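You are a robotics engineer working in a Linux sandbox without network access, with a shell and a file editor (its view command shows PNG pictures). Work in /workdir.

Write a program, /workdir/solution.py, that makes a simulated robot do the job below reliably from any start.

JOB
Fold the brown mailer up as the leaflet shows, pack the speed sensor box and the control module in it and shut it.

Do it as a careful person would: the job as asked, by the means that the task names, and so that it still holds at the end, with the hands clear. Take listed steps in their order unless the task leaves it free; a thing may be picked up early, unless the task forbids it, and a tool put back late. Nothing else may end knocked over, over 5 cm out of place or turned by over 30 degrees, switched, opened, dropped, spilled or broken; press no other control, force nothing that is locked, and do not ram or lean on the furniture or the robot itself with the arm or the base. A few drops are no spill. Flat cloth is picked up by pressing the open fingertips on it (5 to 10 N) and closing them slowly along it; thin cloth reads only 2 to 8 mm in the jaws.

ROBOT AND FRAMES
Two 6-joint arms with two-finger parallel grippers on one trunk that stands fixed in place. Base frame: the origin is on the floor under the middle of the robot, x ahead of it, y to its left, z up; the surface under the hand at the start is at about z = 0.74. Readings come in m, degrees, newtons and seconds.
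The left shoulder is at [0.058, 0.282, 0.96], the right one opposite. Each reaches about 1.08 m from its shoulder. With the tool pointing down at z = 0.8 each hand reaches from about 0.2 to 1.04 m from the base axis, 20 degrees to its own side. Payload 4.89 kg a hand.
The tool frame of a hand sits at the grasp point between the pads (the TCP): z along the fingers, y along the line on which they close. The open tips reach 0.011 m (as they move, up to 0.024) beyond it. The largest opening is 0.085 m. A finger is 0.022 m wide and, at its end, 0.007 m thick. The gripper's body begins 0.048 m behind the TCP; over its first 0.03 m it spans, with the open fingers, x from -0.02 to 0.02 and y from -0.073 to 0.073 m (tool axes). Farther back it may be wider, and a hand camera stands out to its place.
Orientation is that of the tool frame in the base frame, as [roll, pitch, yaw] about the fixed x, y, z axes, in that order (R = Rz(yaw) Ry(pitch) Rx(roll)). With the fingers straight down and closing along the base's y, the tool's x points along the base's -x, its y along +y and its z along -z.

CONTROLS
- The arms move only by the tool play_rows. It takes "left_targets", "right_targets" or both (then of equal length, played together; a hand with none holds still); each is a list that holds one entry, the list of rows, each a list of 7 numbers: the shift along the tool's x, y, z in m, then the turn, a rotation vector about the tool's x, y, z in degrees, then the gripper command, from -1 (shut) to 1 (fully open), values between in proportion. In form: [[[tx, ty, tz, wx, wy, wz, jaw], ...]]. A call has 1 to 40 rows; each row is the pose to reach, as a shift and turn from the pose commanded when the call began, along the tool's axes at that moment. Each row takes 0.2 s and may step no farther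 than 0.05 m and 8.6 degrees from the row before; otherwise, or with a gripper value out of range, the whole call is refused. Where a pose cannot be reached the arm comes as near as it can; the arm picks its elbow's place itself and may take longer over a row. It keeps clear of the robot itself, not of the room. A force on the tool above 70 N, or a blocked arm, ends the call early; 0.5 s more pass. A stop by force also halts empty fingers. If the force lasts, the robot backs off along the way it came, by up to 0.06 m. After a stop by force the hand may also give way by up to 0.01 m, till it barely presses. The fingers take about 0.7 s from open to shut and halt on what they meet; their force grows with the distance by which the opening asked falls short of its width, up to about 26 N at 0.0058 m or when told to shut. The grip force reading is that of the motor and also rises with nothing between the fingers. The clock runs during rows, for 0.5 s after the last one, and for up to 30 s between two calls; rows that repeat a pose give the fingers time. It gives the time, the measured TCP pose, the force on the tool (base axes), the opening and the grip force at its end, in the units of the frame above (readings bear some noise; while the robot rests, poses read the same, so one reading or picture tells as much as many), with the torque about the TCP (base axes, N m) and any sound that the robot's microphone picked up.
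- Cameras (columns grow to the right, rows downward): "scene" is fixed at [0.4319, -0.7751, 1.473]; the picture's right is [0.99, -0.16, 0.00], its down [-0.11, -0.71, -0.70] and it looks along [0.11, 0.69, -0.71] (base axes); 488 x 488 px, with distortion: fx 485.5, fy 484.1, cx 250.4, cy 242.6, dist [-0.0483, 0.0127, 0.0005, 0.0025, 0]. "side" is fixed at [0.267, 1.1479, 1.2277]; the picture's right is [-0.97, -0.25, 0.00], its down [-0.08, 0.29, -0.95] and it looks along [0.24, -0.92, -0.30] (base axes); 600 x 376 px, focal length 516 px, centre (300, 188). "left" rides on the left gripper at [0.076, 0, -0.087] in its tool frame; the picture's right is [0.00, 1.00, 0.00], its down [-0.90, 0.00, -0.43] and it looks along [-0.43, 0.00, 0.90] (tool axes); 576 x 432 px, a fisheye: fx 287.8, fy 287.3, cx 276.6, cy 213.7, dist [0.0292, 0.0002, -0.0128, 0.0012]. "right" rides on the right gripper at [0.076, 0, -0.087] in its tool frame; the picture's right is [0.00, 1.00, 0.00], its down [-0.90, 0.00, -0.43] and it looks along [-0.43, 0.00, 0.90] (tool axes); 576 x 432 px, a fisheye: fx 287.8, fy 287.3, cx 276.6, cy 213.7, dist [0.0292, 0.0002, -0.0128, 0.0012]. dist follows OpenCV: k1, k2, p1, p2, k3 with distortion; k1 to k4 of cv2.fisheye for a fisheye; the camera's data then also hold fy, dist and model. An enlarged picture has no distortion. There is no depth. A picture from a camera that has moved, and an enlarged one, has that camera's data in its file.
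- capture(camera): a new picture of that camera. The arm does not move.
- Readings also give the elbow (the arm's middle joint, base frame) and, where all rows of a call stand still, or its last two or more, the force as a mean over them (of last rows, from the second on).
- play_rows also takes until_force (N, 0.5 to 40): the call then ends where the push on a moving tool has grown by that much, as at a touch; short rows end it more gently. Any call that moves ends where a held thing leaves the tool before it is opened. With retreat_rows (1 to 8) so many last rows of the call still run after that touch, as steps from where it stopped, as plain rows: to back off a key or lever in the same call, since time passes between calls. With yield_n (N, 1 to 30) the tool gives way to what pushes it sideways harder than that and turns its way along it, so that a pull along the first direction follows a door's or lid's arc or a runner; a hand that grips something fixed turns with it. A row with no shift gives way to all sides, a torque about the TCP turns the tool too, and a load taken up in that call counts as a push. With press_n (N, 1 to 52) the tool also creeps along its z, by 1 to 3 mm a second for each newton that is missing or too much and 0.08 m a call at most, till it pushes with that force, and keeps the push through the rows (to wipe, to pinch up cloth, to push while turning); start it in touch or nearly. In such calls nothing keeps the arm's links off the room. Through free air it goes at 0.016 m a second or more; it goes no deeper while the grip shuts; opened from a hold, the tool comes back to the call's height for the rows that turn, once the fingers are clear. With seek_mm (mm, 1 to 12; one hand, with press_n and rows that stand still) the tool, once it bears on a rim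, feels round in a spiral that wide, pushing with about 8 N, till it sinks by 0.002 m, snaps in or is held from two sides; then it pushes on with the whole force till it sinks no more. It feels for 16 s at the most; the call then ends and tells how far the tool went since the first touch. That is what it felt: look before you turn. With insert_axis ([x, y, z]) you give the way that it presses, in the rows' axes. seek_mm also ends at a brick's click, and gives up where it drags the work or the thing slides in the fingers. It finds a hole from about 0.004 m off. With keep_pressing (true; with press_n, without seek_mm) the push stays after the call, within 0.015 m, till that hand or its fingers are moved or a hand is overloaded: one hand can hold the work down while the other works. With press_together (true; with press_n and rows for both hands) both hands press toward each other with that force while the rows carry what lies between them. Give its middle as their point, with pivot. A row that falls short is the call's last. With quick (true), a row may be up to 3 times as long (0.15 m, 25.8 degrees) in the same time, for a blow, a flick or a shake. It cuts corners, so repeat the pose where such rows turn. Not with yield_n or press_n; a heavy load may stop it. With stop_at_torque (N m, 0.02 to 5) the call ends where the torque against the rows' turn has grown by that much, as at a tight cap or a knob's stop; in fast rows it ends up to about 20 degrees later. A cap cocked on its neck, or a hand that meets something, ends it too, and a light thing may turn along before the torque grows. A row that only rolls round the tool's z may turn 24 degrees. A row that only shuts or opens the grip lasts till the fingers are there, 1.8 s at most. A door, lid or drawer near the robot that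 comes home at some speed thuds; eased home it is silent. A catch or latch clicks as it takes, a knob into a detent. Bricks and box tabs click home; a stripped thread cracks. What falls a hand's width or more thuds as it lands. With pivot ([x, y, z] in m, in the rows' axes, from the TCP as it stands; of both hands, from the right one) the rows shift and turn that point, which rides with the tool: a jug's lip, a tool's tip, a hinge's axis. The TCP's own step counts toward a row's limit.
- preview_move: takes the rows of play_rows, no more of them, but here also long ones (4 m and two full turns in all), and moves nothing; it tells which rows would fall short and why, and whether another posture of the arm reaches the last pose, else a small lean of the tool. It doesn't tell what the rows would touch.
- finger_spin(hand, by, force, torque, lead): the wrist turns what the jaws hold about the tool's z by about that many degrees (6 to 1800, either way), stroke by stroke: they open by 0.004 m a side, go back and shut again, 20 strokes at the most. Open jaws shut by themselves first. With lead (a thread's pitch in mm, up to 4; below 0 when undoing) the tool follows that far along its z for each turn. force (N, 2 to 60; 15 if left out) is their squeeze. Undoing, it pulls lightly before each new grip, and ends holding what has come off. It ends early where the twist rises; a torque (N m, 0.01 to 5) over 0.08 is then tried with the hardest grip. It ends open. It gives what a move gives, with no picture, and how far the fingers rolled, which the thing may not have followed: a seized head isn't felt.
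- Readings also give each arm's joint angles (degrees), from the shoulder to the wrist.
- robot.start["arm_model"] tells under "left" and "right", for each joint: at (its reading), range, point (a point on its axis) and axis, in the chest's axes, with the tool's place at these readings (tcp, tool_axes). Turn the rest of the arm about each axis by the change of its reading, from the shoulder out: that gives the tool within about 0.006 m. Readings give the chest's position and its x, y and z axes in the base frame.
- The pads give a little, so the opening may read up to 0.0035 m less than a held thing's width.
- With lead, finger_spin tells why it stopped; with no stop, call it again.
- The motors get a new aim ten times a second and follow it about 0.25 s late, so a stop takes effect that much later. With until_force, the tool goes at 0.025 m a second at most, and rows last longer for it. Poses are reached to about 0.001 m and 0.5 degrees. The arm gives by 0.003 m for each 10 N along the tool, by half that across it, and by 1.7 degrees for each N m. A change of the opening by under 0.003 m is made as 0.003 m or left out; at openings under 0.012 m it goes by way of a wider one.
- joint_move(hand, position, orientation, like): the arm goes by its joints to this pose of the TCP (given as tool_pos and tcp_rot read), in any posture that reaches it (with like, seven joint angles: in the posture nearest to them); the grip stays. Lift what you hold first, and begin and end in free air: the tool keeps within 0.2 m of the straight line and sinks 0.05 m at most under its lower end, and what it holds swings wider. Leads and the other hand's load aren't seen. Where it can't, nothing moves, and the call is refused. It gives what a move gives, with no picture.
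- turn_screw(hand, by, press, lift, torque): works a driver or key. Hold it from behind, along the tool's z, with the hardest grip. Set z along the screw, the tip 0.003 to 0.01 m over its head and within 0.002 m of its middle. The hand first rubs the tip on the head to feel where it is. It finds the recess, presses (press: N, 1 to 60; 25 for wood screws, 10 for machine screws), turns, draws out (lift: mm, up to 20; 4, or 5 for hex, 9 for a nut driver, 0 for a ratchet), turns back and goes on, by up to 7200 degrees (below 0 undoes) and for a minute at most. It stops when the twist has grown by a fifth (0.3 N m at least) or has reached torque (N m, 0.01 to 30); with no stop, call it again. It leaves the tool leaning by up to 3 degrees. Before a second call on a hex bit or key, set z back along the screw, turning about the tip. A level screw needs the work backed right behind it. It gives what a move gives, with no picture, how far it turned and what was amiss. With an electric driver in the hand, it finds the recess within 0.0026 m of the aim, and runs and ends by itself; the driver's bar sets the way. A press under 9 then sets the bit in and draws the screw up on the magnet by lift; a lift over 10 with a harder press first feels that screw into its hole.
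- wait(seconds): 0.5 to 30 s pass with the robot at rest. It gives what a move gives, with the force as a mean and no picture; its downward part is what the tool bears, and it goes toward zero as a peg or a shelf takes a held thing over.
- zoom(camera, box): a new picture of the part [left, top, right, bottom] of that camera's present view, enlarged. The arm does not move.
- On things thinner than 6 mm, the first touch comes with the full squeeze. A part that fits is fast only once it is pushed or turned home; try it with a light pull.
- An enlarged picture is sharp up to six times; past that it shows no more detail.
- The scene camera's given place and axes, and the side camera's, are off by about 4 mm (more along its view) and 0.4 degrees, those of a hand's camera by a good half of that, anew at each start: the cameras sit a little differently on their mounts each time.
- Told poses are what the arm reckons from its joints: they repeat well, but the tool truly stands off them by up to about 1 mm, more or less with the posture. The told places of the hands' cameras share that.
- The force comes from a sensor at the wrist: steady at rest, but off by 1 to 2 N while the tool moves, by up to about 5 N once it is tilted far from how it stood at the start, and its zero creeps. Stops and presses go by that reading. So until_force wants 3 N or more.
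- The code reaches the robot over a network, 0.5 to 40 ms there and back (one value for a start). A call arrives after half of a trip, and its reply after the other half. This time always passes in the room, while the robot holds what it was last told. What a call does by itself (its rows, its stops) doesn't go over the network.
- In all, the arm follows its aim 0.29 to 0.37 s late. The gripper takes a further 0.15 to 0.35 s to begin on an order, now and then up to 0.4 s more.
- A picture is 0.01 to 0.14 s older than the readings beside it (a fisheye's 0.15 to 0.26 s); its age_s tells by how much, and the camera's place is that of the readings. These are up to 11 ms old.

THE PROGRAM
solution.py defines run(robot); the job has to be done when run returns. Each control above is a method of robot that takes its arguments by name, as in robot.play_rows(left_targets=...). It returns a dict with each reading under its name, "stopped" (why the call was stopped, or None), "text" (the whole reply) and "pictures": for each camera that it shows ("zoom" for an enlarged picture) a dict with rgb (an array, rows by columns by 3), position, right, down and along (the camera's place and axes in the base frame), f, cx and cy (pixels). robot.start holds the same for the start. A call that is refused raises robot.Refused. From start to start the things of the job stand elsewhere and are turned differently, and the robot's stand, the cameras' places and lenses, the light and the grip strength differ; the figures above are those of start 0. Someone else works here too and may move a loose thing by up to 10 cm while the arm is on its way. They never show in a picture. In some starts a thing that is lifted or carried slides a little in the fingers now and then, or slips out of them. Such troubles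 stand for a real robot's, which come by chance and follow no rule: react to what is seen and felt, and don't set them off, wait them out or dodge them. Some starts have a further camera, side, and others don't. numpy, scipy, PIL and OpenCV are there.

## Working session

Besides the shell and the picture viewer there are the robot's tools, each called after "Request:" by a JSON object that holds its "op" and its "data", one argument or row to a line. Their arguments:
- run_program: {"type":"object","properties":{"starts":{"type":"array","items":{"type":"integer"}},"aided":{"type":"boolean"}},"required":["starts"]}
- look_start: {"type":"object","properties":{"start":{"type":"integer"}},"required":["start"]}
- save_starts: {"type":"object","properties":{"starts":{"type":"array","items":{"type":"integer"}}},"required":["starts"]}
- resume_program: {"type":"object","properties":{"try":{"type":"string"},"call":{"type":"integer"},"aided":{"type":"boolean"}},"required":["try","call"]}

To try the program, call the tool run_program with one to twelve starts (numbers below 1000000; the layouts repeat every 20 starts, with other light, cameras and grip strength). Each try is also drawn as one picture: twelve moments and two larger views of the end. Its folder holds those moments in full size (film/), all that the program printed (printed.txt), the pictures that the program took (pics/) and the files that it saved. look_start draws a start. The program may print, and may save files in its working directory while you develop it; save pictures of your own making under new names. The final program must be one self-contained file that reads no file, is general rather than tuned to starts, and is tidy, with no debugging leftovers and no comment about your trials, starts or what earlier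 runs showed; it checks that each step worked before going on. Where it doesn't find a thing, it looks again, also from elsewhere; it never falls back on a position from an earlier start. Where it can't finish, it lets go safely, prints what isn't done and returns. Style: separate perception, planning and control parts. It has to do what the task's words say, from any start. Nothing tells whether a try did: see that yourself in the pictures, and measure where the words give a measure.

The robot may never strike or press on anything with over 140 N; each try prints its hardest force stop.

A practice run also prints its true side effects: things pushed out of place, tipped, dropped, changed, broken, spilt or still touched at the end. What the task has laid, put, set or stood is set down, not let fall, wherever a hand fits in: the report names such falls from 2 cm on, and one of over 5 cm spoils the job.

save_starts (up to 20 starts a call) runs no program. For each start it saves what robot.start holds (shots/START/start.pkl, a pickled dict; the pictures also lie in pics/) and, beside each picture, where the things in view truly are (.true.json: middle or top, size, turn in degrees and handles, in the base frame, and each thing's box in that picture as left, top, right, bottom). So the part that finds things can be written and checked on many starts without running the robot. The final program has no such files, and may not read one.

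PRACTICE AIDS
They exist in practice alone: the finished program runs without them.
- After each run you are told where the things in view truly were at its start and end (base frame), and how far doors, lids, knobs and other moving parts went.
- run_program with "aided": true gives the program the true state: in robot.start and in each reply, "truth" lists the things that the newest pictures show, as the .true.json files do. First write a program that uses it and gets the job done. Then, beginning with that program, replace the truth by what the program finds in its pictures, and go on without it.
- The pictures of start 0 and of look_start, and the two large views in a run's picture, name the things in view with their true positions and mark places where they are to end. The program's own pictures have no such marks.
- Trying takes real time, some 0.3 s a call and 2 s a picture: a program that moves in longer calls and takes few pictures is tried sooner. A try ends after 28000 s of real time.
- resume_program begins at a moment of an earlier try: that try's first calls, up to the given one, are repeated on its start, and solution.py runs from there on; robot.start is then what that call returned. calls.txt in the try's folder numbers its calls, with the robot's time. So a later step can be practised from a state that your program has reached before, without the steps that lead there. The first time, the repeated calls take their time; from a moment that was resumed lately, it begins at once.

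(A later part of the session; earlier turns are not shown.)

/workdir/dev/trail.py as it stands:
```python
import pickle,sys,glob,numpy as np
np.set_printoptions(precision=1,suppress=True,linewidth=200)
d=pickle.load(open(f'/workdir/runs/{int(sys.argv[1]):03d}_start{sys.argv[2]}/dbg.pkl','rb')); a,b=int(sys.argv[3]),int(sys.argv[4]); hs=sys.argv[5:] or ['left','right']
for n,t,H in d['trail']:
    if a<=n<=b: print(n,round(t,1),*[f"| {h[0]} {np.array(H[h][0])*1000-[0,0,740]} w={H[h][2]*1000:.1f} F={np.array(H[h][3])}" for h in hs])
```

Request:
{"op": "run_program", "data": {
  "starts": [0,2,4,5,7,8,9,10],
  "aided": true
}}

```text
start 0: the program ran to its end; ended at 781 s after 390 calls; force stops 0; side effects: none; picture: runs/046_start0/film.png
truly, at the start (base frame, m): brown mailer middle [0.51, 0.011, 0.741], turned -92.0 degrees; speed sensor box middle [0.476, 0.281, 0.749], turned -130.0 degrees; brown mailer inside top [0.514, 0.01, 0.743], turned -92.0 degrees; control module middle [0.516, -0.385, 0.749], turned 117.0 degrees; brown mailer left inner wall middle [0.517, 0.195, 0.741], turned to -0.0 degrees (shut 90.0, open 0.0); brown mailer left wall top middle [0.516, 0.162, 0.741], turned to -0.0 degrees (shut 90.0, open 0.0); brown mailer left back ear middle [0.594, 0.115, 0.741], turned to 0.0 degrees (shut 90.0, open 0.0); brown mailer left outer wall middle [0.515, 0.129, 0.741], turned to -0.0 degrees (shut 90.0, open 0.0); brown mailer left lid wing middle [0.675, 0.103, 0.741], turned to 0.0 degrees (shut 90.0, open 0.0); brown mailer left front ear middle [0.434, 0.121, 0.741], turned to -0.0 degrees (shut 90.0, open 0.0); brown mailer right inner wall middle [0.502, -0.174, 0.741], turned to -0.0 degrees (shut 90.0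, open 0.0); brown mailer back wall middle [0.591, 0.007, 0.741], turned to -0.0 degrees (shut 90.0, open 0.0); brown mailer lid middle [0.671, 0.004, 0.741], turned to -0.0 degrees (shut 90.0, open 0.0); brown mailer right wall top middle [0.504, -0.141, 0.741], turned to -0.0 degrees (shut 90.0, open 0.0); brown mailer tuck flap middle [0.747, 0.001, 0.741], turned to -0.0 degrees (shut 90.0, open 0.0); brown mailer right back ear middle [0.585, -0.1, 0.741], turned to 0.0 degrees (shut 90.0, open 0.0)
truly, at the end (base frame, m): brown mailer middle [0.449, 0.005, 0.741], turned -95.0 degrees; speed sensor box middle [0.446, 0.003, 0.752], turned -95.0 degrees; brown mailer inside top [0.453, 0.005, 0.743], turned -95.0 degrees; control module middle [0.445, 0.005, 0.77], turned 85.0 degrees; brown mailer left wall top middle [0.457, 0.09, 0.802], turned to 87.8 degrees (shut 90.0, open 0.0); brown mailer right wall top middle [0.442, -0.08, 0.802], turned to 88.8 degrees (shut 90.0, open 0.0); brown mailer left back ear middle [0.485, 0.087, 0.77], turned to 89.5 degrees (shut 90.0, open 0.0); brown mailer left outer wall middle [0.457, 0.093, 0.772], turned to 89.5 degrees (shut 90.0, open 0.0); brown mailer right back ear middle [0.47, -0.082, 0.77], turned to 89.5 degrees (shut 90.0, open 0.0); brown mailer left lid wing middle [0.457, 0.077, 0.778], turned to 103.3 degrees (shut 90.0, open 0.0); brown mailer left inner wall middle [0.456, 0.086, 0.773], turned to 91.5 degrees (shut 90.0, open 0.0); brown mailer right outer wall middle [0.442, -0.083, 0.772], turned to 89.5 degrees (shut 90.0, open 0.0); brown mailer right lid wing middle [0.444, -0.067, 0.778], turned to 103.3 degrees (shut 90.0, open 0.0); brown mailer right inner wall middle [0.442, -0.076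, 0.772], turned to 90.5 degrees (shut 90.0, open 0.0); brown mailer left front ear middle [0.427, 0.092, 0.77], turned to 89.4 degrees (shut 90.0, open 0.0); brown mailer right front ear middle [0.413, -0.077, 0.77], turned to 89.4 degrees (shut 90.0, open 0.0)
truly, parts that move: brown mailer left inner wall turns from 90 (shut) to 0 (open) degrees: -0 at the start, -0.1 to 137 on the way, 91.5 at the end; brown mailer left wall top turns from 90 (shut) to 0 (open) degrees: -0 at the start, -0 to 89.4 on the way, 87.8 at the end; brown mailer left back ear turns from 90 (shut) to 0 (open) degrees: 0 at the start, -51 to 156.4 on the way, 89.5 at the end; brown mailer left outer wall turns from 90 (shut) to 0 (open) degrees: -0 at the start, -0.1 to 90.4 on the way, 89.5 at the end; brown mailer left lid wing turns from 90 (shut) to 0 (open) degrees: 0 at the start, -0.1 to 172 on the way, 103.3 at the end; brown mailer left front ear turns from 90 (shut) to 0 (open) degrees: -0 at the start, -68.7 to 159.5 on the way, 89.4 at the end; brown mailer right inner wall turns from 90 (shut) to 0 (open) degrees: -0 at the start, -0.1 to 138 on the way, 90.5 at the end; brown mailer back wall turns from 90 (shut) to 0 (open) degrees: -0 at the start, -0 to 155.4 on the way, 91.2 at the end
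The speed sensor box slipped from the fingers.
Trouble while trying to pack the speed sensor box: the speed sensor box is not in the mailer.
The mailer is folded, packed and shut.

start 2: the program ran to its end; ended at 786 s after 377 calls; force stops 0; side effects: none; picture: runs/046_start2/film.png
truly, at the start (base frame, m): brown mailer middle [0.551, 0.082, 0.741], turned 150.0 degrees; speed sensor box middle [0.615, 0.394, 0.749], turned 89.0 degrees; brown mailer inside top [0.549, 0.079, 0.743], turned 150.0 degrees; control module middle [0.435, -0.354, 0.749], turned 71.0 degrees; brown mailer left lid wing middle [0.557, -0.107, 0.741], turned to 0.0 degrees (shut 90.0, open 0.0); brown mailer tuck flap middle [0.433, -0.124, 0.741], turned to -0.0 degrees (shut 90.0, open 0.0); brown mailer lid middle [0.471, -0.058, 0.741], turned to -0.0 degrees (shut 90.0, open 0.0); brown mailer left back ear middle [0.605, -0.041, 0.741], turned to 0.0 degrees (shut 90.0, open 0.0); brown mailer right front ear middle [0.498, 0.205, 0.741], turned to -0.0 degrees (shut 90.0, open 0.0); brown mailer back wall middle [0.511, 0.011, 0.741], turned to -0.0 degrees (shut 90.0, open 0.0); brown mailer front wall middle [0.592, 0.153, 0.741], turned to 0.0 degrees (shut 90.0, open 0.0); brown mailer right lid wing middle [0.385, -0.009, 0.741], turned to 0.0 degrees (shut 90.0, open 0.0); brown mailer left outer wall middle [0.654, 0.023, 0.741], turned to -0.0 degrees (shut 90.0, open 0.0); brown mailer right outer wall middle [0.449, 0.141, 0.741], turned to -0.0 degrees (shut 90.0, open 0.0); brown mailer left wall top middle [0.683, 0.007, 0.741], turned to -0.0 degrees (shut 90.0, open 0.0); brown mailer right wall top middle [0.42, 0.158, 0.741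], turned to -0.0 degrees (shut 90.0, open 0.0)
truly, at the end (base frame, m): brown mailer middle [0.45, 0.007, 0.741], turned -94.0 degrees; speed sensor box middle [0.446, 0.006, 0.752], turned 86.0 degrees; brown mailer inside top [0.454, 0.007, 0.743], turned -94.0 degrees; control module middle [0.445, 0.006, 0.77], turned 86.0 degrees; brown mailer left wall top middle [0.456, 0.092, 0.802], turned to 80.8 degrees (shut 90.0, open 0.0); brown mailer right wall top middle [0.444, -0.078, 0.802], turned to 89.7 degrees (shut 90.0, open 0.0); brown mailer left back ear middle [0.484, 0.09, 0.77], turned to 89.5 degrees (shut 90.0, open 0.0); brown mailer left outer wall middle [0.456, 0.095, 0.772], turned to 89.6 degrees (shut 90.0, open 0.0); brown mailer left inner wall middle [0.456, 0.088, 0.773], turned to 98.4 degrees (shut 90.0, open 0.0); brown mailer left lid wing middle [0.456, 0.079, 0.778], turned to 103.3 degrees (shut 90.0, open 0.0); brown mailer right back ear middle [0.473, -0.08, 0.77], turned to 89.5 degrees (shut 90.0, open 0.0); brown mailer right outer wall middle [0.444, -0.081, 0.772], turned to 89.5 degrees (shut 90.0, open 0.0); brown mailer right lid wing middle [0.446, -0.065, 0.778], turned to 103.3 degrees (shut 90.0, open 0.0); brown mailer right inner wall middle [0.445, -0.074, 0.772], turned to 89.6 degrees (shut 90.0, open 0.0); brown mailer left front ear middle [0.427, 0.094, 0.77], turned to 89.4 degrees (shut 90.0, open 0.0); brown mailer right front ear middle [0.415, -0.076, 0.77], turned to 89.4 degrees (shut 90.0, open 0.0)
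truly, parts that move: brown mailer left lid wing turns from 90 (shut) to 0 (open) degrees: 0 at the start, -0.2 to 172 on the way, 103.3 at the end; brown mailer tuck flap turns from 90 (shut) to 0 (open) degrees: -0 at the start, -0 to 88.2 on the way, 88.2 at the end; brown mailer lid turns from 90 (shut) to 0 (open) degrees: -0 at the start, -80 to 91.4 on the way, 91.4 at the end; brown mailer left back ear turns from 90 (shut) to 0 (open) degrees: 0 at the start, -53.4 to 156.6 on the way, 89.5 at the end; brown mailer right front ear turns from 90 (shut) to 0 (open) degrees: -0 at the start, -63.2 to 160.4 on the way, 89.4 at the end; brown mailer back wall turns from 90 (shut) to 0 (open) degrees: -0 at the start, -0 to 155.9 on the way, 91.2 at the end; brown mailer front wall turns from 90 (shut) to 0 (open) degrees: 0 at the start, 0 to 156.7 on the way, 89.2 at the end; brown mailer right lid wing turns from 90 (shut) to 0 (open) degrees: 0 at the start, 0 to 172 on the way, 103.3 at the end
The mailer is folded, packed and shut.

start 4: the program ran to its end; ended at 762 s after 382 calls; force stops 0; side effects: none; picture: runs/046_start4/film.png
truly, at the start (base frame, m): brown mailer middle [0.524, -0.084, 0.741], turned -150.0 degrees; speed sensor box middle [0.597, 0.191, 0.749], turned 110.0 degrees; brown mailer inside top [0.526, -0.088, 0.743], turned -150.0 degrees; control module middle [0.527, -0.456, 0.749], turned -96.0 degrees; brown mailer tuck flap middle [0.642, -0.291, 0.741], turned to -0.0 degrees (shut 90.0, open 0.0); brown mailer left front ear middle [0.578, 0.039, 0.741], turned to -0.0 degrees (shut 90.0, open 0.0); brown mailer right lid wing middle [0.518, -0.274, 0.741], turned to 0.0 degrees (shut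 90.0, open 0.0); brown mailer lid middle [0.604, -0.225, 0.741], turned to -0.0 degrees (shut 90.0, open 0.0); brown mailer front wall middle [0.484, -0.014, 0.741], turned to 0.0 degrees (shut 90.0, open 0.0); brown mailer right back ear middle [0.471, -0.207, 0.741], turned to 0.0 degrees (shut 90.0, open 0.0); brown mailer left outer wall middle [0.627, -0.026, 0.741], turned to -0.0 degrees (shut 90.0, open 0.0); brown mailer left wall top middle [0.656, -0.009, 0.741], turned to -0.0 degrees (shut 90.0, open 0.0); brown mailer back wall middle [0.565, -0.155, 0.741], turned to -0.0 degrees (shut 90.0, open 0.0); brown mailer left inner wall middle [0.685, 0.007, 0.741], turned to -0.0 degrees (shut 90.0, open 0.0); brown mailer left lid wing middle [0.69, -0.176, 0.741], turned to 0.0 degrees (shut 90.0, open 0.0); brown mailer left back ear middle [0.657, -0.101, 0.741], turned to 0.0 degrees (shut 90.0, open 0.0)
truly, at the end (base frame, m): brown mailer middle [0.447, 0.001, 0.741], turned -90.0 degrees; speed sensor box middle [0.443, 0.002, 0.752], turned 90.0 degrees; brown mailer inside top [0.451, 0.001, 0.743], turned -90.0 degrees; control module middle [0.44, 0.002, 0.77], turned -89.0 degrees; brown mailer left wall top middle [0.448, 0.086, 0.802], turned to 86.8 degrees (shut 90.0, open 0.0); brown mailer right wall top middle [0.446, -0.084, 0.802], turned to 85.7 degrees (shut 90.0, open 0.0); brown mailer left back ear middle [0.476, 0.086, 0.77], turned to 89.5 degrees (shut 90.0, open 0.0); brown mailer right back ear middle [0.475, -0.084, 0.77], turned to 89.5 degrees (shut 90.0, open 0.0); brown mailer left outer wall middle [0.448, 0.09, 0.772], turned to 89.5 degrees (shut 90.0, open 0.0); brown mailer right outer wall middle [0.446, -0.087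, 0.772], turned to 89.5 degrees (shut 90.0, open 0.0); brown mailer left lid wing middle [0.449, 0.073, 0.778], turned to 103.3 degrees (shut 90.0, open 0.0); brown mailer left inner wall middle [0.448, 0.083, 0.773], turned to 92.5 degrees (shut 90.0, open 0.0); brown mailer right lid wing middle [0.448, -0.071, 0.778], turned to 103.3 degrees (shut 90.0, open 0.0); brown mailer right inner wall middle [0.447, -0.08, 0.773], turned to 93.6 degrees (shut 90.0, open 0.0); brown mailer left front ear middle [0.418, 0.087, 0.77], turned to 89.4 degrees (shut 90.0, open 0.0); brown mailer right front ear middle [0.417, -0.084, 0.77], turned to 89.4 degrees (shut 90.0, open 0.0)
truly, parts that move: brown mailer tuck flap turns from 90 (shut) to 0 (open) degrees: -0 at the start, -0 to 88.1 on the way, 88.1 at the end; brown mailer left front ear turns from 90 (shut) to 0 (open) degrees: -0 at the start, -64 to 159.6 on the way, 89.4 at the end; brown mailer right lid wing turns from 90 (shut) to 0 (open) degrees: 0 at the start, 0 to 172 on the way, 103.3 at the end; brown mailer lid turns from 90 (shut) to 0 (open) degrees: -0 at the start, -79.2 to 91.5 on the way, 91.5 at the end; brown mailer front wall turns from 90 (shut) to 0 (open) degrees: 0 at the start, -0.1 to 156.9 on the way, 89.2 at the end; brown mailer right back ear turns from 90 (shut) to 0 (open) degrees: 0 at the start, -52 to 156 on the way, 89.5 at the end; brown mailer left outer wall turns from 90 (shut) to 0 (open) degrees: -0 at the start, -0.1 to 90.5 on the way, 89.5 at the end; brown mailer left wall top turns from 90 (shut) to 0 (open) degrees: -0 at the start, -0 to 88.2 on the way, 86.8 at the end
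The mailer is folded, packed and shut.

start 5: the program ran to its end; ended at 734 s after 351 calls; force stops 0; side effects: none; picture: runs/046_start5/film.png
truly, at the start (base frame, m): brown mailer middle [0.429, 0.009, 0.741], turned -116.0 degrees; speed sensor box middle [0.436, 0.241, 0.749], turned -30.0 degrees; brown mailer inside top [0.433, 0.007, 0.743], turned -116.0 degrees; control module middle [0.611, -0.333, 0.749], turned -122.0 degrees; brown mailer left inner wall middle [0.511, 0.174, 0.741], turned to -0.0 degrees (shut 90.0, open 0.0); brown mailer left wall top middle [0.496, 0.145, 0.741], turned to -0.0 degrees (shut 90.0, open 0.0); brown mailer left outer wall middle [0.482, 0.115, 0.741], turned to -0.0 degrees (shut 90.0, open 0.0); brown mailer left back ear middle [0.548, 0.07, 0.741], turned to 0.0 degrees (shut 90.0, open 0.0); brown mailer left front ear middle [0.405, 0.141, 0.741], turned to -0.0 degrees (shut 90.0, open 0.0); brown mailer left lid wing middle [0.618, 0.026, 0.741], turned to 0.0 degrees (shut 90.0, open 0.0); brown mailer back wall middle [0.502, -0.027, 0.741], turned to -0.0 degrees (shut 90.0, open 0.0); brown mailer front wall middle [0.356, 0.045, 0.741], turned to 0.0 degrees (shut 90.0, open 0.0); brown mailer lid middle [0.574, -0.062, 0.741], turned to -0.0 degrees (shut 90.0, open 0.0); brown mailer tuck flap middle [0.642, -0.096, 0.741], turned to -0.0 degrees (shut 90.0, open 0.0); leaflet middle [0.869, 0.042, 0.873], turned -92.0 degrees; crew four box middle [0.99, -0.55, 0.82], turned -82.0 degrees
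truly, at the end (base frame, m): brown mailer middle [0.449, 0.006, 0.741], turned -93.0 degrees; speed sensor box middle [0.446, 0.006, 0.752], turned -93.0 degrees; brown mailer inside top [0.453, 0.006, 0.743], turned -93.0 degrees; control module middle [0.445, 0.008, 0.77], turned -93.0 degrees; brown mailer left wall top middle [0.454, 0.091, 0.802], turned to 85.5 degrees (shut 90.0, open 0.0); brown mailer right wall top middle [0.444, -0.079, 0.802], turned to 89.1 degrees (shut 90.0, open 0.0); brown mailer left back ear middle [0.482, 0.09, 0.77], turned to 89.5 degrees (shut 90.0, open 0.0); brown mailer left outer wall middle [0.454, 0.095, 0.772], turned to 89.6 degrees (shut 90.0, open 0.0); brown mailer left lid wing middle [0.455, 0.078, 0.778], turned to 103.3 degrees (shut 90.0, open 0.0); brown mailer left inner wall middle [0.454, 0.088, 0.773], turned to 93.8 degrees (shut 90.0, open 0.0); brown mailer right back ear middle [0.472, -0.08, 0.77], turned to 89.5 degrees (shut 90.0, open 0.0); brown mailer right outer wall middle [0.444, -0.082, 0.772], turned to 89.5 degrees (shut 90.0, open 0.0); brown mailer right lid wing middle [0.446, -0.066, 0.778], turned to 103.3 degrees (shut 90.0, open 0.0); brown mailer right inner wall middle [0.444, -0.075, 0.772], turned to 90.2 degrees (shut 90.0, open 0.0); brown mailer left front ear middle [0.425, 0.093, 0.77], turned to 89.4 degrees (shut 90.0, open 0.0); brown mailer right front ear middle [0.415, -0.077, 0.77], turned to 89.4 degrees (shut 90.0, open 0.0)
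truly, parts that move: brown mailer left inner wall turns from 90 (shut) to 0 (open) degrees: -0 at the start, -0.1 to 136.8 on the way, 93.8 at the end; brown mailer left wall top turns from 90 (shut) to 0 (open) degrees: -0 at the start, -0 to 87 on the way, 85.5 at the end; brown mailer left outer wall turns from 90 (shut) to 0 (open) degrees: -0 at the start, -0.1 to 90.5 on the way, 89.6 at the end; brown mailer left back ear turns from 90 (shut) to 0 (open) degrees: 0 at the start, -53.7 to 156.3 on the way, 89.5 at the end; brown mailer left front ear turns from 90 (shut) to 0 (open) degrees: -0 at the start, -62.9 to 158.5 on the way, 89.4 at the end; brown mailer left lid wing turns from 90 (shut) to 0 (open) degrees: 0 at the start, -0.1 to 172 on the way, 103.3 at the end; brown mailer back wall turns from 90 (shut) to 0 (open) degrees: -0 at the start, -0 to 156 on the way, 91.2 at the end; brown mailer front wall turns from 90 (shut) to 0 (open) degrees: 0 at the start, 0 to 156.6 on the way, 89.2 at the end
The mailer is folded, packed and shut.

start 7: the program ran to its end; ended at 759 s after 368 calls; force stops 0; side effects: none; picture: runs/046_start7/film.png
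truly, at the start (base frame, m): brown mailer middle [0.623, 0.028, 0.741], turned -163.0 degrees; speed sensor box middle [0.555, 0.264, 0.749], turned -94.0 degrees; brown mailer inside top [0.625, 0.024, 0.743], turned -163.0 degrees; control module middle [0.524, -0.341, 0.749], turned -13.0 degrees; brown mailer left front ear middle [0.702, 0.136, 0.741], turned to -0.0 degrees (shut 90.0, open 0.0); brown mailer right lid wing middle [0.577, -0.156, 0.741], turned to 0.0 degrees (shut 90.0, open 0.0); brown mailer front wall middle [0.599, 0.105, 0.741], turned to 0.0 degrees (shut 90.0, open 0.0); brown mailer tuck flap middle [0.694, -0.199, 0.741], turned to -0.0 degrees (shut 90.0, open 0.0); brown mailer right back ear middle [0.545, -0.081, 0.741], turned to 0.0 degrees (shut 90.0, open 0.0); brown mailer left outer wall middle [0.737, 0.063, 0.741], turned to -0.0 degrees (shut 90.0, open 0.0); brown mailer lid middle [0.671, -0.126, 0.741], turned to -0.0 degrees (shut 90.0, open 0.0); brown mailer left wall top middle [0.768, 0.073, 0.741], turned to -0.0 degrees (shut 90.0, open 0.0); brown mailer left inner wall middle [0.799, 0.083, 0.741], turned to -0.0 degrees (shut 90.0, open 0.0); brown mailer back wall middle [0.648, -0.05, 0.741], turned to -0.0 degrees (shut 90.0, open 0.0); brown mailer right front ear middle [0.497, 0.072, 0.741], turned to -0.0 degrees (shut 90.0, open 0.0); brown mailer right wall top middle [0.478, -0.017, 0.741], turned to -0.0 degrees (shut 90.0, open 0.0)
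truly, at the end (base frame, m): brown mailer middle [0.453, 0.003, 0.741], turned -90.0 degrees; speed sensor box middle [0.449, 0.001, 0.752], turned -90.0 degrees; brown mailer inside top [0.457, 0.003, 0.743], turned -90.0 degrees; control module middle [0.448, 0.002, 0.77], turned 91.0 degrees; brown mailer left wall top middle [0.453, 0.088, 0.802], turned to 88.1 degrees (shut 90.0, open 0.0); brown mailer right wall top middle [0.453, -0.082, 0.802], turned to 82.3 degrees (shut 90.0, open 0.0); brown mailer left back ear middle [0.481, 0.088, 0.77], turned to 89.5 degrees (shut 90.0, open 0.0); brown mailer right back ear middle [0.481, -0.082, 0.77], turned to 89.5 degrees (shut 90.0, open 0.0); brown mailer left outer wall middle [0.453, 0.091, 0.772], turned to 89.5 degrees (shut 90.0, open 0.0); brown mailer right outer wall middle [0.453, -0.086, 0.772], turned to 89.6 degrees (shut 90.0, open 0.0); brown mailer left lid wing middle [0.454, 0.075, 0.778], turned to 103.3 degrees (shut 90.0, open 0.0); brown mailer left inner wall middle [0.453, 0.084, 0.773], turned to 91.2 degrees (shut 90.0, open 0.0); brown mailer right inner wall middle [0.453, -0.078, 0.773], turned to 97.0 degrees (shut 90.0, open 0.0); brown mailer right lid wing middle [0.454, -0.069, 0.778], turned to 103.3 degrees (shut 90.0, open 0.0); brown mailer left front ear middle [0.423, 0.088, 0.77], turned to 89.4 degrees (shut 90.0, open 0.0); brown mailer right front ear middle [0.424, -0.082, 0.77], turned to 89.4 degrees (shut 90.0, open 0.0)
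truly, parts that move: brown mailer left front ear turns from 90 (shut) to 0 (open) degrees: -0 at the start, -60.9 to 159.1 on the way, 89.4 at the end; brown mailer right lid wing turns from 90 (shut) to 0 (open) degrees: 0 at the start, 0 to 172 on the way, 103.3 at the end; brown mailer front wall turns from 90 (shut) to 0 (open) degrees: 0 at the start, 0 to 156 on the way, 89.2 at the end; brown mailer tuck flap turns from 90 (shut) to 0 (open) degrees: -0 at the start, -0 to 88.4 on the way, 88.1 at the end; brown mailer right back ear turns from 90 (shut) to 0 (open) degrees: 0 at the start, -57.5 to 155.9 on the way, 89.5 at the end; brown mailer left outer wall turns from 90 (shut) to 0 (open) degrees: -0 at the start, -0.1 to 90.5 on the way, 89.5 at the end; brown mailer lid turns from 90 (shut) to 0 (open) degrees: -0 at the start, -78.8 to 91.4 on the way, 91.4 at the end; brown mailer left wall top turns from 90 (shut) to 0 (open) degrees: -0 at the start, -0 to 89.5 on the way, 88.1 at the end
The mailer is folded, packed and shut.

start 8: the program ran to its end; ended at 793 s after 380 calls; force stops 0; side effects: none; picture: runs/046_start8/film.png
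truly, at the start (base frame, m): brown mailer middle [0.519, 0.062, 0.741], turned -67.0 degrees; speed sensor box middle [0.444, 0.295, 0.749], turned 28.0 degrees; brown mailer inside top [0.523, 0.064, 0.743], turned -67.0 degrees; control module middle [0.417, -0.267, 0.749], turned -73.0 degrees; brown mailer right inner wall middle [0.592, -0.107, 0.741], turned to -0.0 degrees (shut 90.0, open 0.0); brown mailer left lid wing middle [0.628, 0.217, 0.741], turned to 0.0 degrees (shut 90.0, open 0.0); brown mailer right wall top middle [0.579, -0.077, 0.741], turned to -0.0 degrees (shut 90.0, open 0.0); brown mailer right front ear middle [0.488, -0.068, 0.741], turned to -0.0 degrees (shut 90.0, open 0.0); brown mailer right outer wall middle [0.566, -0.047, 0.741], turned to -0.0 degrees (shut 90.0, open 0.0); brown mailer tuck flap middle [0.737, 0.156, 0.741], turned to -0.0 degrees (shut 90.0, open 0.0); leaflet middle [0.919, 0.15, 0.873], turned -88.0 degrees; brown mailer left back ear middle [0.55, 0.192, 0.741], turned to 0.0 degrees (shut 90.0, open 0.0); brown mailer lid middle [0.667, 0.126, 0.741], turned to -0.0 degrees (shut 90.0, open 0.0); brown mailer right back ear middle [0.635, -0.005, 0.741], turned to 0.0 degrees (shut 90.0, open 0.0); brown mailer front wall middle [0.444, 0.03, 0.741], turned to 0.0 degrees (shut 90.0, open 0.0); brown mailer back wall middle [0.594, 0.094, 0.741], turned to -0.0 degrees (shut 90.0, open 0.0)
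truly, at the end (base frame, m): brown mailer middle [0.449, 0.006, 0.741], turned -95.0 degrees; speed sensor box middle [0.445, 0.005, 0.752], turned -94.0 degrees; brown mailer inside top [0.453, 0.006, 0.743], turned -95.0 degrees; control module middle [0.444, 0.007, 0.77], turned -95.0 degrees; brown mailer left wall top middle [0.456, 0.091, 0.802], turned to 85.2 degrees (shut 90.0, open 0.0); brown mailer right wall top middle [0.442, -0.078, 0.802], turned to 81.1 degrees (shut 90.0, open 0.0); brown mailer left back ear middle [0.484, 0.089, 0.77], turned to 89.5 degrees (shut 90.0, open 0.0); brown mailer left outer wall middle [0.456, 0.095, 0.772], turned to 89.5 degrees (shut 90.0, open 0.0); brown mailer left lid wing middle [0.456, 0.078, 0.778], turned to 103.3 degrees (shut 90.0, open 0.0); brown mailer left inner wall middle [0.455, 0.088, 0.773], turned to 94.1 degrees (shut 90.0, open 0.0); brown mailer right back ear middle [0.47, -0.081, 0.77], turned to 89.5 degrees (shut 90.0, open 0.0); brown mailer right outer wall middle [0.442, -0.082, 0.772], turned to 89.6 degrees (shut 90.0, open 0.0); brown mailer left front ear middle [0.426, 0.094, 0.77], turned to 89.4 degrees (shut 90.0, open 0.0); brown mailer right inner wall middle [0.442, -0.075, 0.773], turned to 98.1 degrees (shut 90.0, open 0.0); brown mailer right lid wing middle [0.444, -0.065, 0.778], turned to 103.3 degrees (shut 90.0, open 0.0); brown mailer right front ear middle [0.413, -0.076, 0.77], turned to 89.4 degrees (shut 90.0, open 0.0)
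truly, parts that move: brown mailer right inner wall turns from 90 (shut) to 0 (open) degrees: -0 at the start, -0.1 to 137.1 on the way, 98.1 at the end; brown mailer left lid wing turns from 90 (shut) to 0 (open) degrees: 0 at the start, 0 to 172 on the way, 103.3 at the end; brown mailer right wall top turns from 90 (shut) to 0 (open) degrees: -0 at the start, -0 to 82.4 on the way, 81.1 at the end; brown mailer right front ear turns from 90 (shut) to 0 (open) degrees: -0 at the start, -65.3 to 159.9 on the way, 89.4 at the end; brown mailer right outer wall turns from 90 (shut) to 0 (open) degrees: -0 at the start, -0 to 90.5 on the way, 89.6 at the end; brown mailer tuck flap turns from 90 (shut) to 0 (open) degrees: -0 at the start, -0 to 88.6 on the way, 88.2 at the end; brown mailer left back ear turns from 90 (shut) to 0 (open) degrees: 0 at the start, -56.6 to 157.1 on the way, 89.5 at the end; brown mailer lid turns from 90 (shut) to 0 (open) degrees: -0 at the start, -79.5 to 91.4 on the way, 91.4 at the end
The mailer is folded, packed and shut.

start 9: the program ran to its end; ended at 224 s after 138 calls; force stops 0; side effects: none; picture: runs/046_start9/film.png
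truly, at the start (base frame, m): brown mailer middle [0.55, 0.042, 0.741], turned -129.0 degrees; speed sensor box middle [0.412, 0.322, 0.749], turned -169.0 degrees; brown mailer inside top [0.553, 0.039, 0.743], turned -129.0 degrees; control module middle [0.455, -0.3, 0.749], turned 27.0 degrees; brown mailer right lid wing middle [0.613, -0.137, 0.741], turned to 0.0 degrees (shut 90.0, open 0.0); brown mailer right back ear middle [0.544, -0.092, 0.741], turned to 0.0 degrees (shut 90.0, open 0.0); brown mailer right inner wall middle [0.433, -0.101, 0.741], turned to -0.0 degrees (shut 90.0, open 0.0); brown mailer right wall top middle [0.454, -0.076, 0.741], turned to -0.0 degrees (shut 90.0, open 0.0); brown mailer right outer wall middle [0.475, -0.05, 0.741], turned to -0.0 degrees (shut 90.0, open 0.0); brown mailer left inner wall middle [0.667, 0.184, 0.741], turned to -0.0 degrees (shut 90.0, open 0.0); brown mailer lid middle [0.675, -0.06, 0.741], turned to -0.0 degrees (shut 90.0, open 0.0); brown mailer left front ear middle [0.556, 0.176, 0.741], turned to -0.0 degrees (shut 90.0, open 0.0); brown mailer left wall top middle [0.646, 0.159, 0.741], turned to -0.0 degrees (shut 90.0, open 0.0); brown mailer tuck flap middle [0.734, -0.109, 0.741], turned to -0.0 degrees (shut 90.0, open 0.0); brown mailer left outer wall middle [0.625, 0.134, 0.741], turned to -0.0 degrees (shut 90.0, open 0.0); brown mailer back wall middle [0.613, -0.01, 0.741], turned to -0.0 degrees (shut 90.0, open 0.0)
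truly, at the end (base frame, m): brown mailer middle [0.398, 0.001, 0.742], turned -91.0 degrees; speed sensor box middle [0.533, 0.386, 0.749], turned -169.0 degrees; brown mailer inside top [0.402, 0.001, 0.743], turned -91.0 degrees; control module middle [0.451, -0.386, 0.749], turned 27.0 degrees; brown mailer right back ear middle [0.477, -0.108, 0.742], turned to 0.1 degrees (shut 90.0, open 0.0); brown mailer left inner wall middle [0.401, 0.185, 0.742], turned to -0.0 degrees (shut 90.0, open 0.0); brown mailer right inner wall middle [0.396, -0.184, 0.742], turned to -0.0 degrees (shut 90.0, open 0.0); brown mailer left back ear middle [0.48, 0.107, 0.742], turned to 0.1 degrees (shut 90.0, open 0.0); brown mailer right wall top middle [0.397, -0.151, 0.742], turned to 0.1 degrees (shut 90.0, open 0.0); brown mailer left wall top middle [0.4, 0.153, 0.742], turned to 0.0 degrees (shut 90.0, open 0.0); brown mailer right lid wing middle [0.559, -0.1, 0.742], turned to 0.1 degrees (shut 90.0, open 0.0); brown mailer left lid wing middle [0.561, 0.098, 0.742], turned to 0.1 degrees (shut 90.0, open 0.0); brown mailer right outer wall middle [0.397, -0.118, 0.742], turned to 0.0 degrees (shut 90.0, open 0.0); brown mailer left outer wall middle [0.4, 0.119, 0.742], turned to 0.0 degrees (shut 90.0, open 0.0); brown mailer back wall middle [0.48, 0.0, 0.742], turned to -0.0 degrees (shut 90.0, open 0.0); brown mailer left front ear middle [0.32, 0.109, 0.742], turned to 0.1 degrees (shut 90.0, open 0.0)
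truly, parts that move: brown mailer right lid wing turns from 90 (shut) to 0 (open) degrees: 0 at the start, 0 to 0.1 on the way, 0.1 at the end; brown mailer right back ear turns from 90 (shut) to 0 (open) degrees: 0 at the start, 0 to 0.1 on the way, 0.1 at the end; brown mailer right inner wall turns from 90 (shut) to 0 (open) degrees: -0 at the start, -0 to -0 on the way, -0 at the end; brown mailer right wall top turns from 90 (shut) to 0 (open) degrees: -0 at the start, -0 to 0.1 on the way, 0.1 at the end; brown mailer right outer wall turns from 90 (shut) to 0 (open) degrees: -0 at the start, -0 to -0 on the way, 0 at the end; brown mailer left inner wall turns from 90 (shut) to 0 (open) degrees: -0 at the start, -0 to -0 on the way, -0 at the end; brown mailer lid turns from 90 (shut) to 0 (open) degrees: -0 at the start, -0 to -0 on the way, 0 at the end; brown mailer left front ear turns from 90 (shut) to 0 (open) degrees: -0 at the start, -0 to 0.1 on the way, 0.1 at the end
Trouble while trying to raise the tuck flap off the table: the flap stayed down.
Trouble while trying to raise the tuck flap off the table: the flap stayed down.
Trouble while trying to raise the tuck flap off the table: the flap stayed down.
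Not done: raise the tuck flap off the table; raise the right inner wall off the table; raise the left inner wall off the table; raise the lid off the table; fold the front wall up; fold the back wall

start 10: the program ran to its end; ended at 135 s after 82 calls; force stops 2, the hardest at 82 N; side effects: none; picture: runs/046_start10/film.png
truly, at the start (base frame, m): brown mailer middle [0.49, -0.031, 0.741], turned -115.0 degrees; speed sensor box middle [0.45, 0.228, 0.749], turned -75.0 degrees; brown mailer inside top [0.493, -0.032, 0.743], turned -115.0 degrees; control module middle [0.402, -0.289, 0.749], turned -38.0 degrees; brown mailer left inner wall middle [0.568, 0.136, 0.741], turned to -0.0 degrees (shut 90.0, open 0.0); brown mailer left wall top middle [0.554, 0.107, 0.741], turned to -0.0 degrees (shut 90.0, open 0.0); brown mailer left outer wall middle [0.54, 0.077, 0.741], turned to -0.0 degrees (shut 90.0, open 0.0); brown mailer left back ear middle [0.608, 0.032, 0.741], turned to 0.0 degrees (shut 90.0, open 0.0); brown mailer left front ear middle [0.463, 0.101, 0.741], turned to -0.0 degrees (shut 90.0, open 0.0); brown mailer left lid wing middle [0.678, -0.01, 0.741], turned to 0.0 degrees (shut 90.0, open 0.0); brown mailer back wall middle [0.563, -0.065, 0.741], turned to -0.0 degrees (shut 90.0, open 0.0); brown mailer front wall middle [0.416, 0.004, 0.741], turned to 0.0 degrees (shut 90.0, open 0.0); brown mailer right lid wing middle [0.593, -0.189, 0.741], turned to 0.0 degrees (shut 90.0, open 0.0); leaflet middle [0.89, 0.04, 0.873], turned -89.0 degrees; brown mailer lid middle [0.636, -0.1, 0.741], turned to -0.0 degrees (shut 90.0, open 0.0); crew four box middle [0.94, -0.55, 0.82], turned -82.0 degrees
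truly, at the end (base frame, m): brown mailer middle [0.354, -0.011, 0.742], turned -103.0 degrees; speed sensor box middle [0.405, 0.384, 0.749], turned -75.0 degrees; brown mailer inside top [0.358, -0.012, 0.743], turned -103.0 degrees; control module middle [0.485, -0.385, 0.749], turned -38.0 degrees; brown mailer left outer wall middle [0.38, 0.104, 0.742], turned to -0.0 degrees (shut 90.0, open 0.0); brown mailer left wall top middle [0.387, 0.137, 0.742], turned to 0.1 degrees (shut 90.0, open 0.0); brown mailer right back ear middle [0.409, -0.134, 0.742], turned to 0.1 degrees (shut 90.0, open 0.0); brown mailer left inner wall middle [0.394, 0.168, 0.742], turned to 0.0 degrees (shut 90.0, open 0.0); brown mailer right outer wall middle [0.328, -0.127, 0.742], turned to 0.0 degrees (shut 90.0, open 0.0); brown mailer right wall top middle [0.321, -0.16, 0.742], turned to 0.1 degrees (shut 90.0, open 0.0); brown mailer left front ear middle [0.3, 0.111, 0.742], turned to 0.0 degrees (shut 90.0, open 0.0); brown mailer left back ear middle [0.456, 0.076, 0.742], turned to 0.1 degrees (shut 90.0, open 0.0); brown mailer right inner wall middle [0.314, -0.191, 0.742], turned to -0.0 degrees (shut 90.0, open 0.0); brown mailer right lid wing middle [0.49, -0.143, 0.742], turned to 0.0 degrees (shut 90.0, open 0.0); brown mailer back wall middle [0.434, -0.029, 0.742], turned to -0.0 degrees (shut 90.0, open 0.0); brown mailer right front ear middle [0.253, -0.099, 0.742], turned to 0.0 degrees (shut 90.0, open 0.0)
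truly, parts that move: brown mailer left inner wall turns from 90 (shut) to 0 (open) degrees: -0 at the start, -0 to -0 on the way, 0 at the end; brown mailer left wall top turns from 90 (shut) to 0 (open) degrees: -0 at the start, -0 to 0.1 on the way, 0.1 at the end; brown mailer left outer wall turns from 90 (shut) to 0 (open) degrees: -0 at the start, -0 to -0 on the way, -0 at the end; brown mailer left back ear turns from 90 (shut) to 0 (open) degrees: 0 at the start, 0 to 0.1 on the way, 0.1 at the end; brown mailer left front ear turns from 90 (shut) to 0 (open) degrees: -0 at the start, -0 to -0 on the way, 0 at the end; brown mailer left lid wing turns from 90 (shut) to 0 (open) degrees: 0 at the start, 0 to 0 on the way, 0 at the end; brown mailer back wall turns from 90 (shut) to 0 (open) degrees: -0 at the start, -0 to -0 on the way, -0 at the end; brown mailer front wall turns from 90 (shut) to 0 (open) degrees: 0 at the start, 0 to 0 on the way, 0 at the end
Trouble while trying to lay the blank straight at the table's edge: it slipped from the fingers.
Trouble while trying to lay the blank straight at the table's edge: a move ended early (stopped in row 16 (right hand): the force on the tool passed its limit at 70 N (the readings are from after the 
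Trouble while trying to lay the blank straight at the table's edge: a move ended early (stopped in row 7 (right hand): the force on the tool passed its limit at 82 N (the readings are from after the s
Not done: lay the blank straight at the table's edge; measure the cameras against the blank; raise the tuck flap off the table; raise the right inner wall off the table; raise the left inner wall off
```

```bash
cd /workdir && cut -c1-190 runs/046_start9/log.txt | head -14; python dev/trail.py 46 9 76 100 right | cut -c1-100; echo; python dev/trail.py 46 8 70 100 right | cut -c1-100 | tail -16; grep -m1 "^3 " -B3 runs/046_start8/log.txt | cut -c1-150
```

```text
  [6] edge 313.0 at [-42.3 152.7] -39.4 mis 0.004 err [-0.8  0.1] -0.3
0 find the mailer and th t=4 F=2
  [48] look at [-15.1 -10.7] -7.1 mis 0.003 err [-0.6 -1.1] -0.3
  [64] look at [-0.6  0.2] -0.7 mis 0.004 err [-0.3 -1.4] -0.4
1 lay the blank straight t=99 F=13
  [78] cal [ 1.  -1.   0.9 -2.3 -0.8  1.1] [-0.4 -1.2  1.6 -0.3 -1.   2.3] at [-0.8  1.3] -0.8 mis 0.003 err [-0.5 -0.3] -0.5
2 measure the cameras ag t=118 F=2
  [96] look at [-0.7  1.1] -0.8 mis 0.003 err [-0.4 -0.6] -0.5 tuck=12
Trouble while trying to raise the tuck flap off the table: the flap stayed down.
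  [99] look at [-0.8  1.2] -0.8 mis 0.003 err [-0.5 -0.5] -0.5
  [117] look at [-1.1  0.2] -1.0 mis 0.003 err [-0.7 -0.7] -0.4 tuck=13
Trouble while trying to raise the tuck flap off the table: the flap stayed down.
  [120] look at [-1.2  0.2] -1.0 mis 0.003 err [-0.8 -0.7] -0.4
  [138] look at [-1.2 -0.2] -1.0 mis 0.003 err [-0.6 -0.4] -0.4 tuck=13
79 122.1 | r [ 502.7 -210.1  276.6] w=85.3 F=[-0.5 -1.3  0.9]
81 123.4 | r [ 502.7 -210.1  276.6] w=85.3 F=[-0.4 -1.   0.9]
82 125.4 | r [ 502.5 -210.1  276.7] w=85.3 F=[-0.4 -1.1  0.9]
83 126.7 | r [ 502.3 -210.   276.9] w=85.3 F=[-0.6 -1.1  1. ]
84 127.7 | r [ 502.1 -210.   276.8] w=85.3 F=[-0.6 -1.1  0.8]
85 131.7 | r [ 618.5 -122.1  104.5] w=0.0 F=[ 0.3 -0.3  0. ]
86 133.4 | r [679.9  -3.1  55.6] w=0.0 F=[-0.9 -1.4 -0.3]
87 134.6 | r [679.9  -2.4  29. ] w=0.0 F=[ 0.  -0.6  0. ]
88 136.8 | r [680.4  -2.3  24.2] w=0.0 F=[-1.4  0.4  3.9]
89 138.9 | r [670.4  -2.9  24.1] w=0.0 F=[6.5 0.1 0.3]
90 142.3 | r [643.5  -2.2  68.7] w=0.0 F=[ 0.2 -0.7  0. ]
91 144.9 | r [ 617.9 -122.   104.8] w=0.0 F=[ 0.  -1.   0.4]
92 146.3 | r [ 618.4 -121.7  104.3] w=0.0 F=[ 0.1 -1.1  0.4]
93 147.5 | r [ 618.4 -121.7  104.3] w=0.0 F=[ 0.2 -1.   0.6]
94 152.2 | r [ 502.9 -210.5  276.9] w=85.3 F=[-1.2 -0.7  1.3]
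97 153.8 | r [ 502.9 -210.5  276.9] w=85.3 F=[-1.  -0.7  1.2]
100 157.2 | r [ 502.9 -210.3  276.9] w=85.3 F=[-0.3 -0.4  0.7]

82 133.3 | r [ 498.1 -209.1  276.8] w=85.1 F=[-1.5 -0.3  0.9]
83 134.6 | r [ 497.9 -209.1  276.9] w=85.1 F=[-1.3 -0.3  0.7]
84 135.5 | r [ 497.6 -209.1  276.6] w=85.1 F=[-1.5 -0.4  1. ]
85 139.6 | r [ 620.5 -114.5  104.1] w=0.0 F=[-0.3 -0.4  0.7]
86 142.3 | r [680.3   5.4  54.2] w=0.0 F=[-0.4 -0.2  0.5]
87 143.6 | r [680.4   5.1  27.7] w=0.0 F=[-0.1 -0.2  0.7]
88 145.9 | r [680.8   4.9  24.1] w=0.0 F=[-2.1 -1.7  6.7]
89 148.0 | r [671.7   4.9  24. ] w=0.0 F=[8.3 2.2 4.8]
90 151.5 | r [646.7   4.7  69.4] w=0.0 F=[ 7.5 -0.8  4.6]
91 155.0 | r [ 621.6 -114.9  104. ] w=0.0 F=[0.  0.4 0.2]
92 156.5 | r [ 621.4 -114.3  103.6] w=0.0 F=[0.4 0.5 0.4]
93 157.8 | r [ 621.4 -114.5  103.6] w=0.0 F=[0.4 0.5 0.6]
94 162.5 | r [ 499.7 -208.9  276.1] w=85.1 F=[-0.4  0.2  1. ]
97 166.8 | r [ 499.4 -208.8  276.3] w=85.1 F=[-0.8  0.1  0.9]
99 168.1 | r [ 499.4 -208.8  276.3] w=85.1 F=[-0.7  0.1  0.8]
100 170.2 | r [ 499.3 -208.8  276.3] w=85.1 F=[-1.  -0.1  0.9]
  [78] cal [ 1.1  1.7 -3.8 -3.   1.9 -1.3] [ 0.7  1.1 -2.5 -3.3  0.6 -1.7] at [-3.9  6.8] 0.2 mis 0.002 err [ 0.8 -0.8] -0.1
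2 measure the cameras ag t=126 F=3
  [96] look at [-3.7  6.6] 0.2 mis 0.002 err [ 1. -1.] -0.1 tuck=24
3 raise the tuck flap of t=162 F=28
```

```bash
cd /workdir && cut -c1-170 runs/046_start10/log.txt | head -14; python dev/trail.py 46 10 36 82 | cut -c1-140
```

```text
  [6] edge 265.0 at [ 30.9 140.3] -25.1 mis 0.007 err [-0.1  0.7] 0.2
0 find the mailer and th t=5 F=3
   [12] NOTE stopped in row 2 (left hand): the held thing left the tool; the commanded pose is now the measured one
Trouble while trying to lay the blank straight at the table's edge: it slipped from the fingers.
  [18] look at [ 31.5 140.3] -25.2 mis 0.004 err [0.3 0.9] 0.0
   [54] NOTE stopped in row 16 (right hand): the force on the tool passed its limit at 70 N (the readings are from after the stop); the commanded pose is now the measured
Trouble while trying to lay the blank straight at the table's edge: a move ended early (stopped in row 16 (right hand): the force on the tool passed its limit at 70 N (th
  [63] look at [22.8 10.5] -19.2 mis 0.003 err [0.8 1.2] -0.3
   [76] NOTE stopped in row 7 (right hand): the force on the tool passed its limit at 82 N (the readings are from after the stop); the commanded pose is now the measured 
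Trouble while trying to lay the blank straight at the table's edge: a move ended early (stopped in row 7 (right hand): the force on the tool passed its limit at 82 N (the
1 lay the blank straight t=127 F=12
Not done: lay the blank straight at the table's edge; measure the cameras against the blank; raise the tuck flap off the table; raise the right inner wall off the table; 
36 64.5 | l [405.1 385.2 269.8] w=85.0 F=[ 0.3 -0.3 -0.3] | r [ 403.6 -290.    38.4] w=49.9 F=[-0.2 -0.2 -1.6]
37 66.6 | l [405.1 385.2 269.9] w=85.0 F=[ 0.5 -0.2 -0.3] | r [ 486.3 -386.3   39.6] w=49.9 F=[-0.3  0.1 -1.4]
38 67.9 | l [405.1 385.2 269.9] w=85.0 F=[ 0.5 -0.3 -0.5] | r [ 486.  -386.4   27.2] w=49.9 F=[ 0.   0.3 -1.1]
39 69.6 | l [405.  385.2 269.9] w=85.0 F=[ 0.4 -0.3 -0.3] | r [ 486.  -386.4   27.2] w=76.4 F=[-0.2  0.4  0. ]
40 71.1 | l [405.  385.2 269.8] w=85.0 F=[ 0.6  0.  -0.4] | r [ 485.7 -386.1  137.4] w=85.0 F=[ 0.   0.4 -0.9]
42 73.0 | l [405.  385.2 269.9] w=85.0 F=[ 0.6 -0.5 -0.3] | r [ 485.9 -385.6  270. ] w=85.0 F=[-0.1  0.  -0.5]
43 76.7 | l [453.9 209.7 276.7] w=85.0 F=[2.4 3.8 0.5] | r [ 454.8 -208.9  276.7] w=85.0 F=[-0.6  0.7  0. ]
44 79.8 | l [534.9  59.3  78.1] w=0.0 F=[1.4 1.9 1.3] | r [ 455.  -208.8  276.6] w=85.0 F=[-0.6  0.7 -0.3]
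46 81.2 | l [535.2  59.3  36.8] w=0.0 F=[1.9 2.2 1. ] | r [ 455.  -208.7  276.6] w=85.0 F=[-0.3  0.7  0.1]
47 83.1 | l [535.1  59.2  26.7] w=0.0 F=[1.7 1.7 2.5] | r [ 455.  -208.7  276.6] w=85.0 F=[-0.1  0.5  0. ]
48 84.2 | l [534.9  59.6  26. ] w=0.0 F=[0.4 2.1 8.4] | r [ 454.9 -208.7  276.6] w=85.0 F=[-0.8  0.6 -0.1]
49 85.1 | l [534.9  59.6  25.8] w=0.0 F=[-0.3  2.2 10.9] | r [ 454.8 -208.7  276.6] w=85.0 F=[-0.6  0.8  0.1]
50 87.8 | l [534.9  59.6  25.8] w=0.0 F=[-0.4  2.1 11. ] | r [ 481.2 -138.9   76.8] w=0.0 F=[-0.7  0.6  0.4]
51 89.1 | l [534.9  59.6  25.8] w=0.0 F=[ 0.   2.1 10.6] | r [ 481.3 -138.8   35.8] w=0.0 F=[-0.1  0.8  0.4]
52 91.0 | l [535.   59.6  25.8] w=0.0 F=[-0.3  2.2 10.7] | r [ 481.6 -138.4   26.3] w=0.0 F=[0.3 1.  2.8]
53 92.1 | l [535.   59.6  25.8] w=0.0 F=[ 0.1  2.3 10.7] | r [ 481.5 -138.5   25.5] w=0.0 F=[-2.1  0.3 10.1]
54 95.7 | l [384.9  73.4  27.1] w=0.0 F=[1.3 1.9 1.5] | r [ 363.9 -120.7   27.2] w=10.5 F=[0.1 0.3 3.1]
55 97.2 | l [384.9  73.   27.3] w=12.5 F=[1.2 1.9 3.3] | r [ 363.6 -120.9   26.7] w=0.0 F=[-0.4  1.6  1.4]
56 98.7 | l [385.1  80.2  44.9] w=12.1 F=[1.2 1.4 0.5] | r [ 363.6 -121.1   26.8] w=0.0 F=[-1.   0.7  1.7]
57 100.0 | l [383.7 103.4  99.9] w=12.1 F=[ 1.9  2.1 -0.2] | r [ 363.6 -121.1   26.8] w=0.0 F=[-0.7  0.7  1.8]
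58 101.5 | l [383.8 103.2 100. ] w=12.1 F=[1.7 2.1 0.1] | r [ 363.7 -121.5   27.1] w=12.5 F=[-1.1 -0.3  3.7]
59 103.0 | l [383.8 103.3 100. ] w=12.1 F=[2.  2.3 0.1] | r [ 364.1 -128.6   44.4] w=12.1 F=[-0.6  0.9 -0.3]
60 104.3 | l [383.7 103.2 100. ] w=12.1 F=[1.9 2.3 0.1] | r [ 363.9 -150.3  100.9] w=12.1 F=[-0.4  0.5 -0.2]
61 107.0 | l [454.6 210.1 276.1] w=84.6 F=[2.2 2.9 1.7] | r [ 454.9 -208.7  276.1] w=85.0 F=[-0.4  0.7  0.1]
64 108.8 | l [454.4 209.9 276.1] w=84.6 F=[2.2 3.  1.4] | r [ 454.8 -208.7  276.1] w=85.0 F=[-0.5  0.8  0.3]
65 111.7 | l [400.   71.4  76.9] w=0.0 F=[1.5 1.7 0.8] | r [ 454.8 -208.9  276.1] w=85.0 F=[-0.8  0.9  0.1]
67 113.1 | l [400.2  71.2  35.2] w=0.0 F=[1.6 1.6 0.5] | r [ 454.9 -208.8  276.1] w=85.0 F=[-0.9  0.9  0. ]
68 115.0 | l [400.2  71.3  26.3] w=0.0 F=[0.4 2.4 5.4] | r [ 454.7 -208.8  276.1] w=85.0 F=[-0.6  1.   0.3]
69 115.9 | l [400.2  71.3  25.9] w=0.0 F=[-0.2  2.6  8.2] | r [ 454.7 -208.8  276.1] w=85.0 F=[-1.1  0.8 -0.1]
70 116.8 | l [400.1  71.3  25.8] w=0.0 F=[-0.9  3.1 10.9] | r [ 454.6 -208.8  276.2] w=85.0 F=[-0.7  0.6  0.2]
71 119.7 | l [400.1  71.2  25.8] w=0.0 F=[-1.   2.9 11.8] | r [ 358.3 -129.8   77. ] w=0.0 F=[-0.3  0.6  0.2]
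72 121.0 | l [400.1  71.2  25.8] w=0.0 F=[-0.5  2.9 11.4] | r [ 358.3 -129.6   35.1] w=0.0 F=[-0.3  0.6  0.3]
73 122.9 | l [400.1  71.2  25.8] w=0.0 F=[-0.6  2.7 11. ] | r [ 358.9 -129.5   25.9] w=0.0 F=[-0.8  0.7  5. ]
74 123.8 | l [400.1  71.2  25.8] w=0.0 F=[-0.4  2.8 11. ] | r [ 358.9 -129.5   25.6] w=0.0 F=[-1.   0.5  8. ]
75 124.7 | l [400.1  71.2  25.8] w=0.0 F=[-0.2  2.7 10.6] | r [ 358.9 -129.5   25.4] w=0.0 F=[-1.5  0.4 11.7]
76 126.6 | l [383.2  86.8  26.7] w=0.0 F=[0.5 2.1 3.3] | r [ 379.7 -106.2   27.1] w=6.2 F=[-0.2  0.3 -0.1]
```

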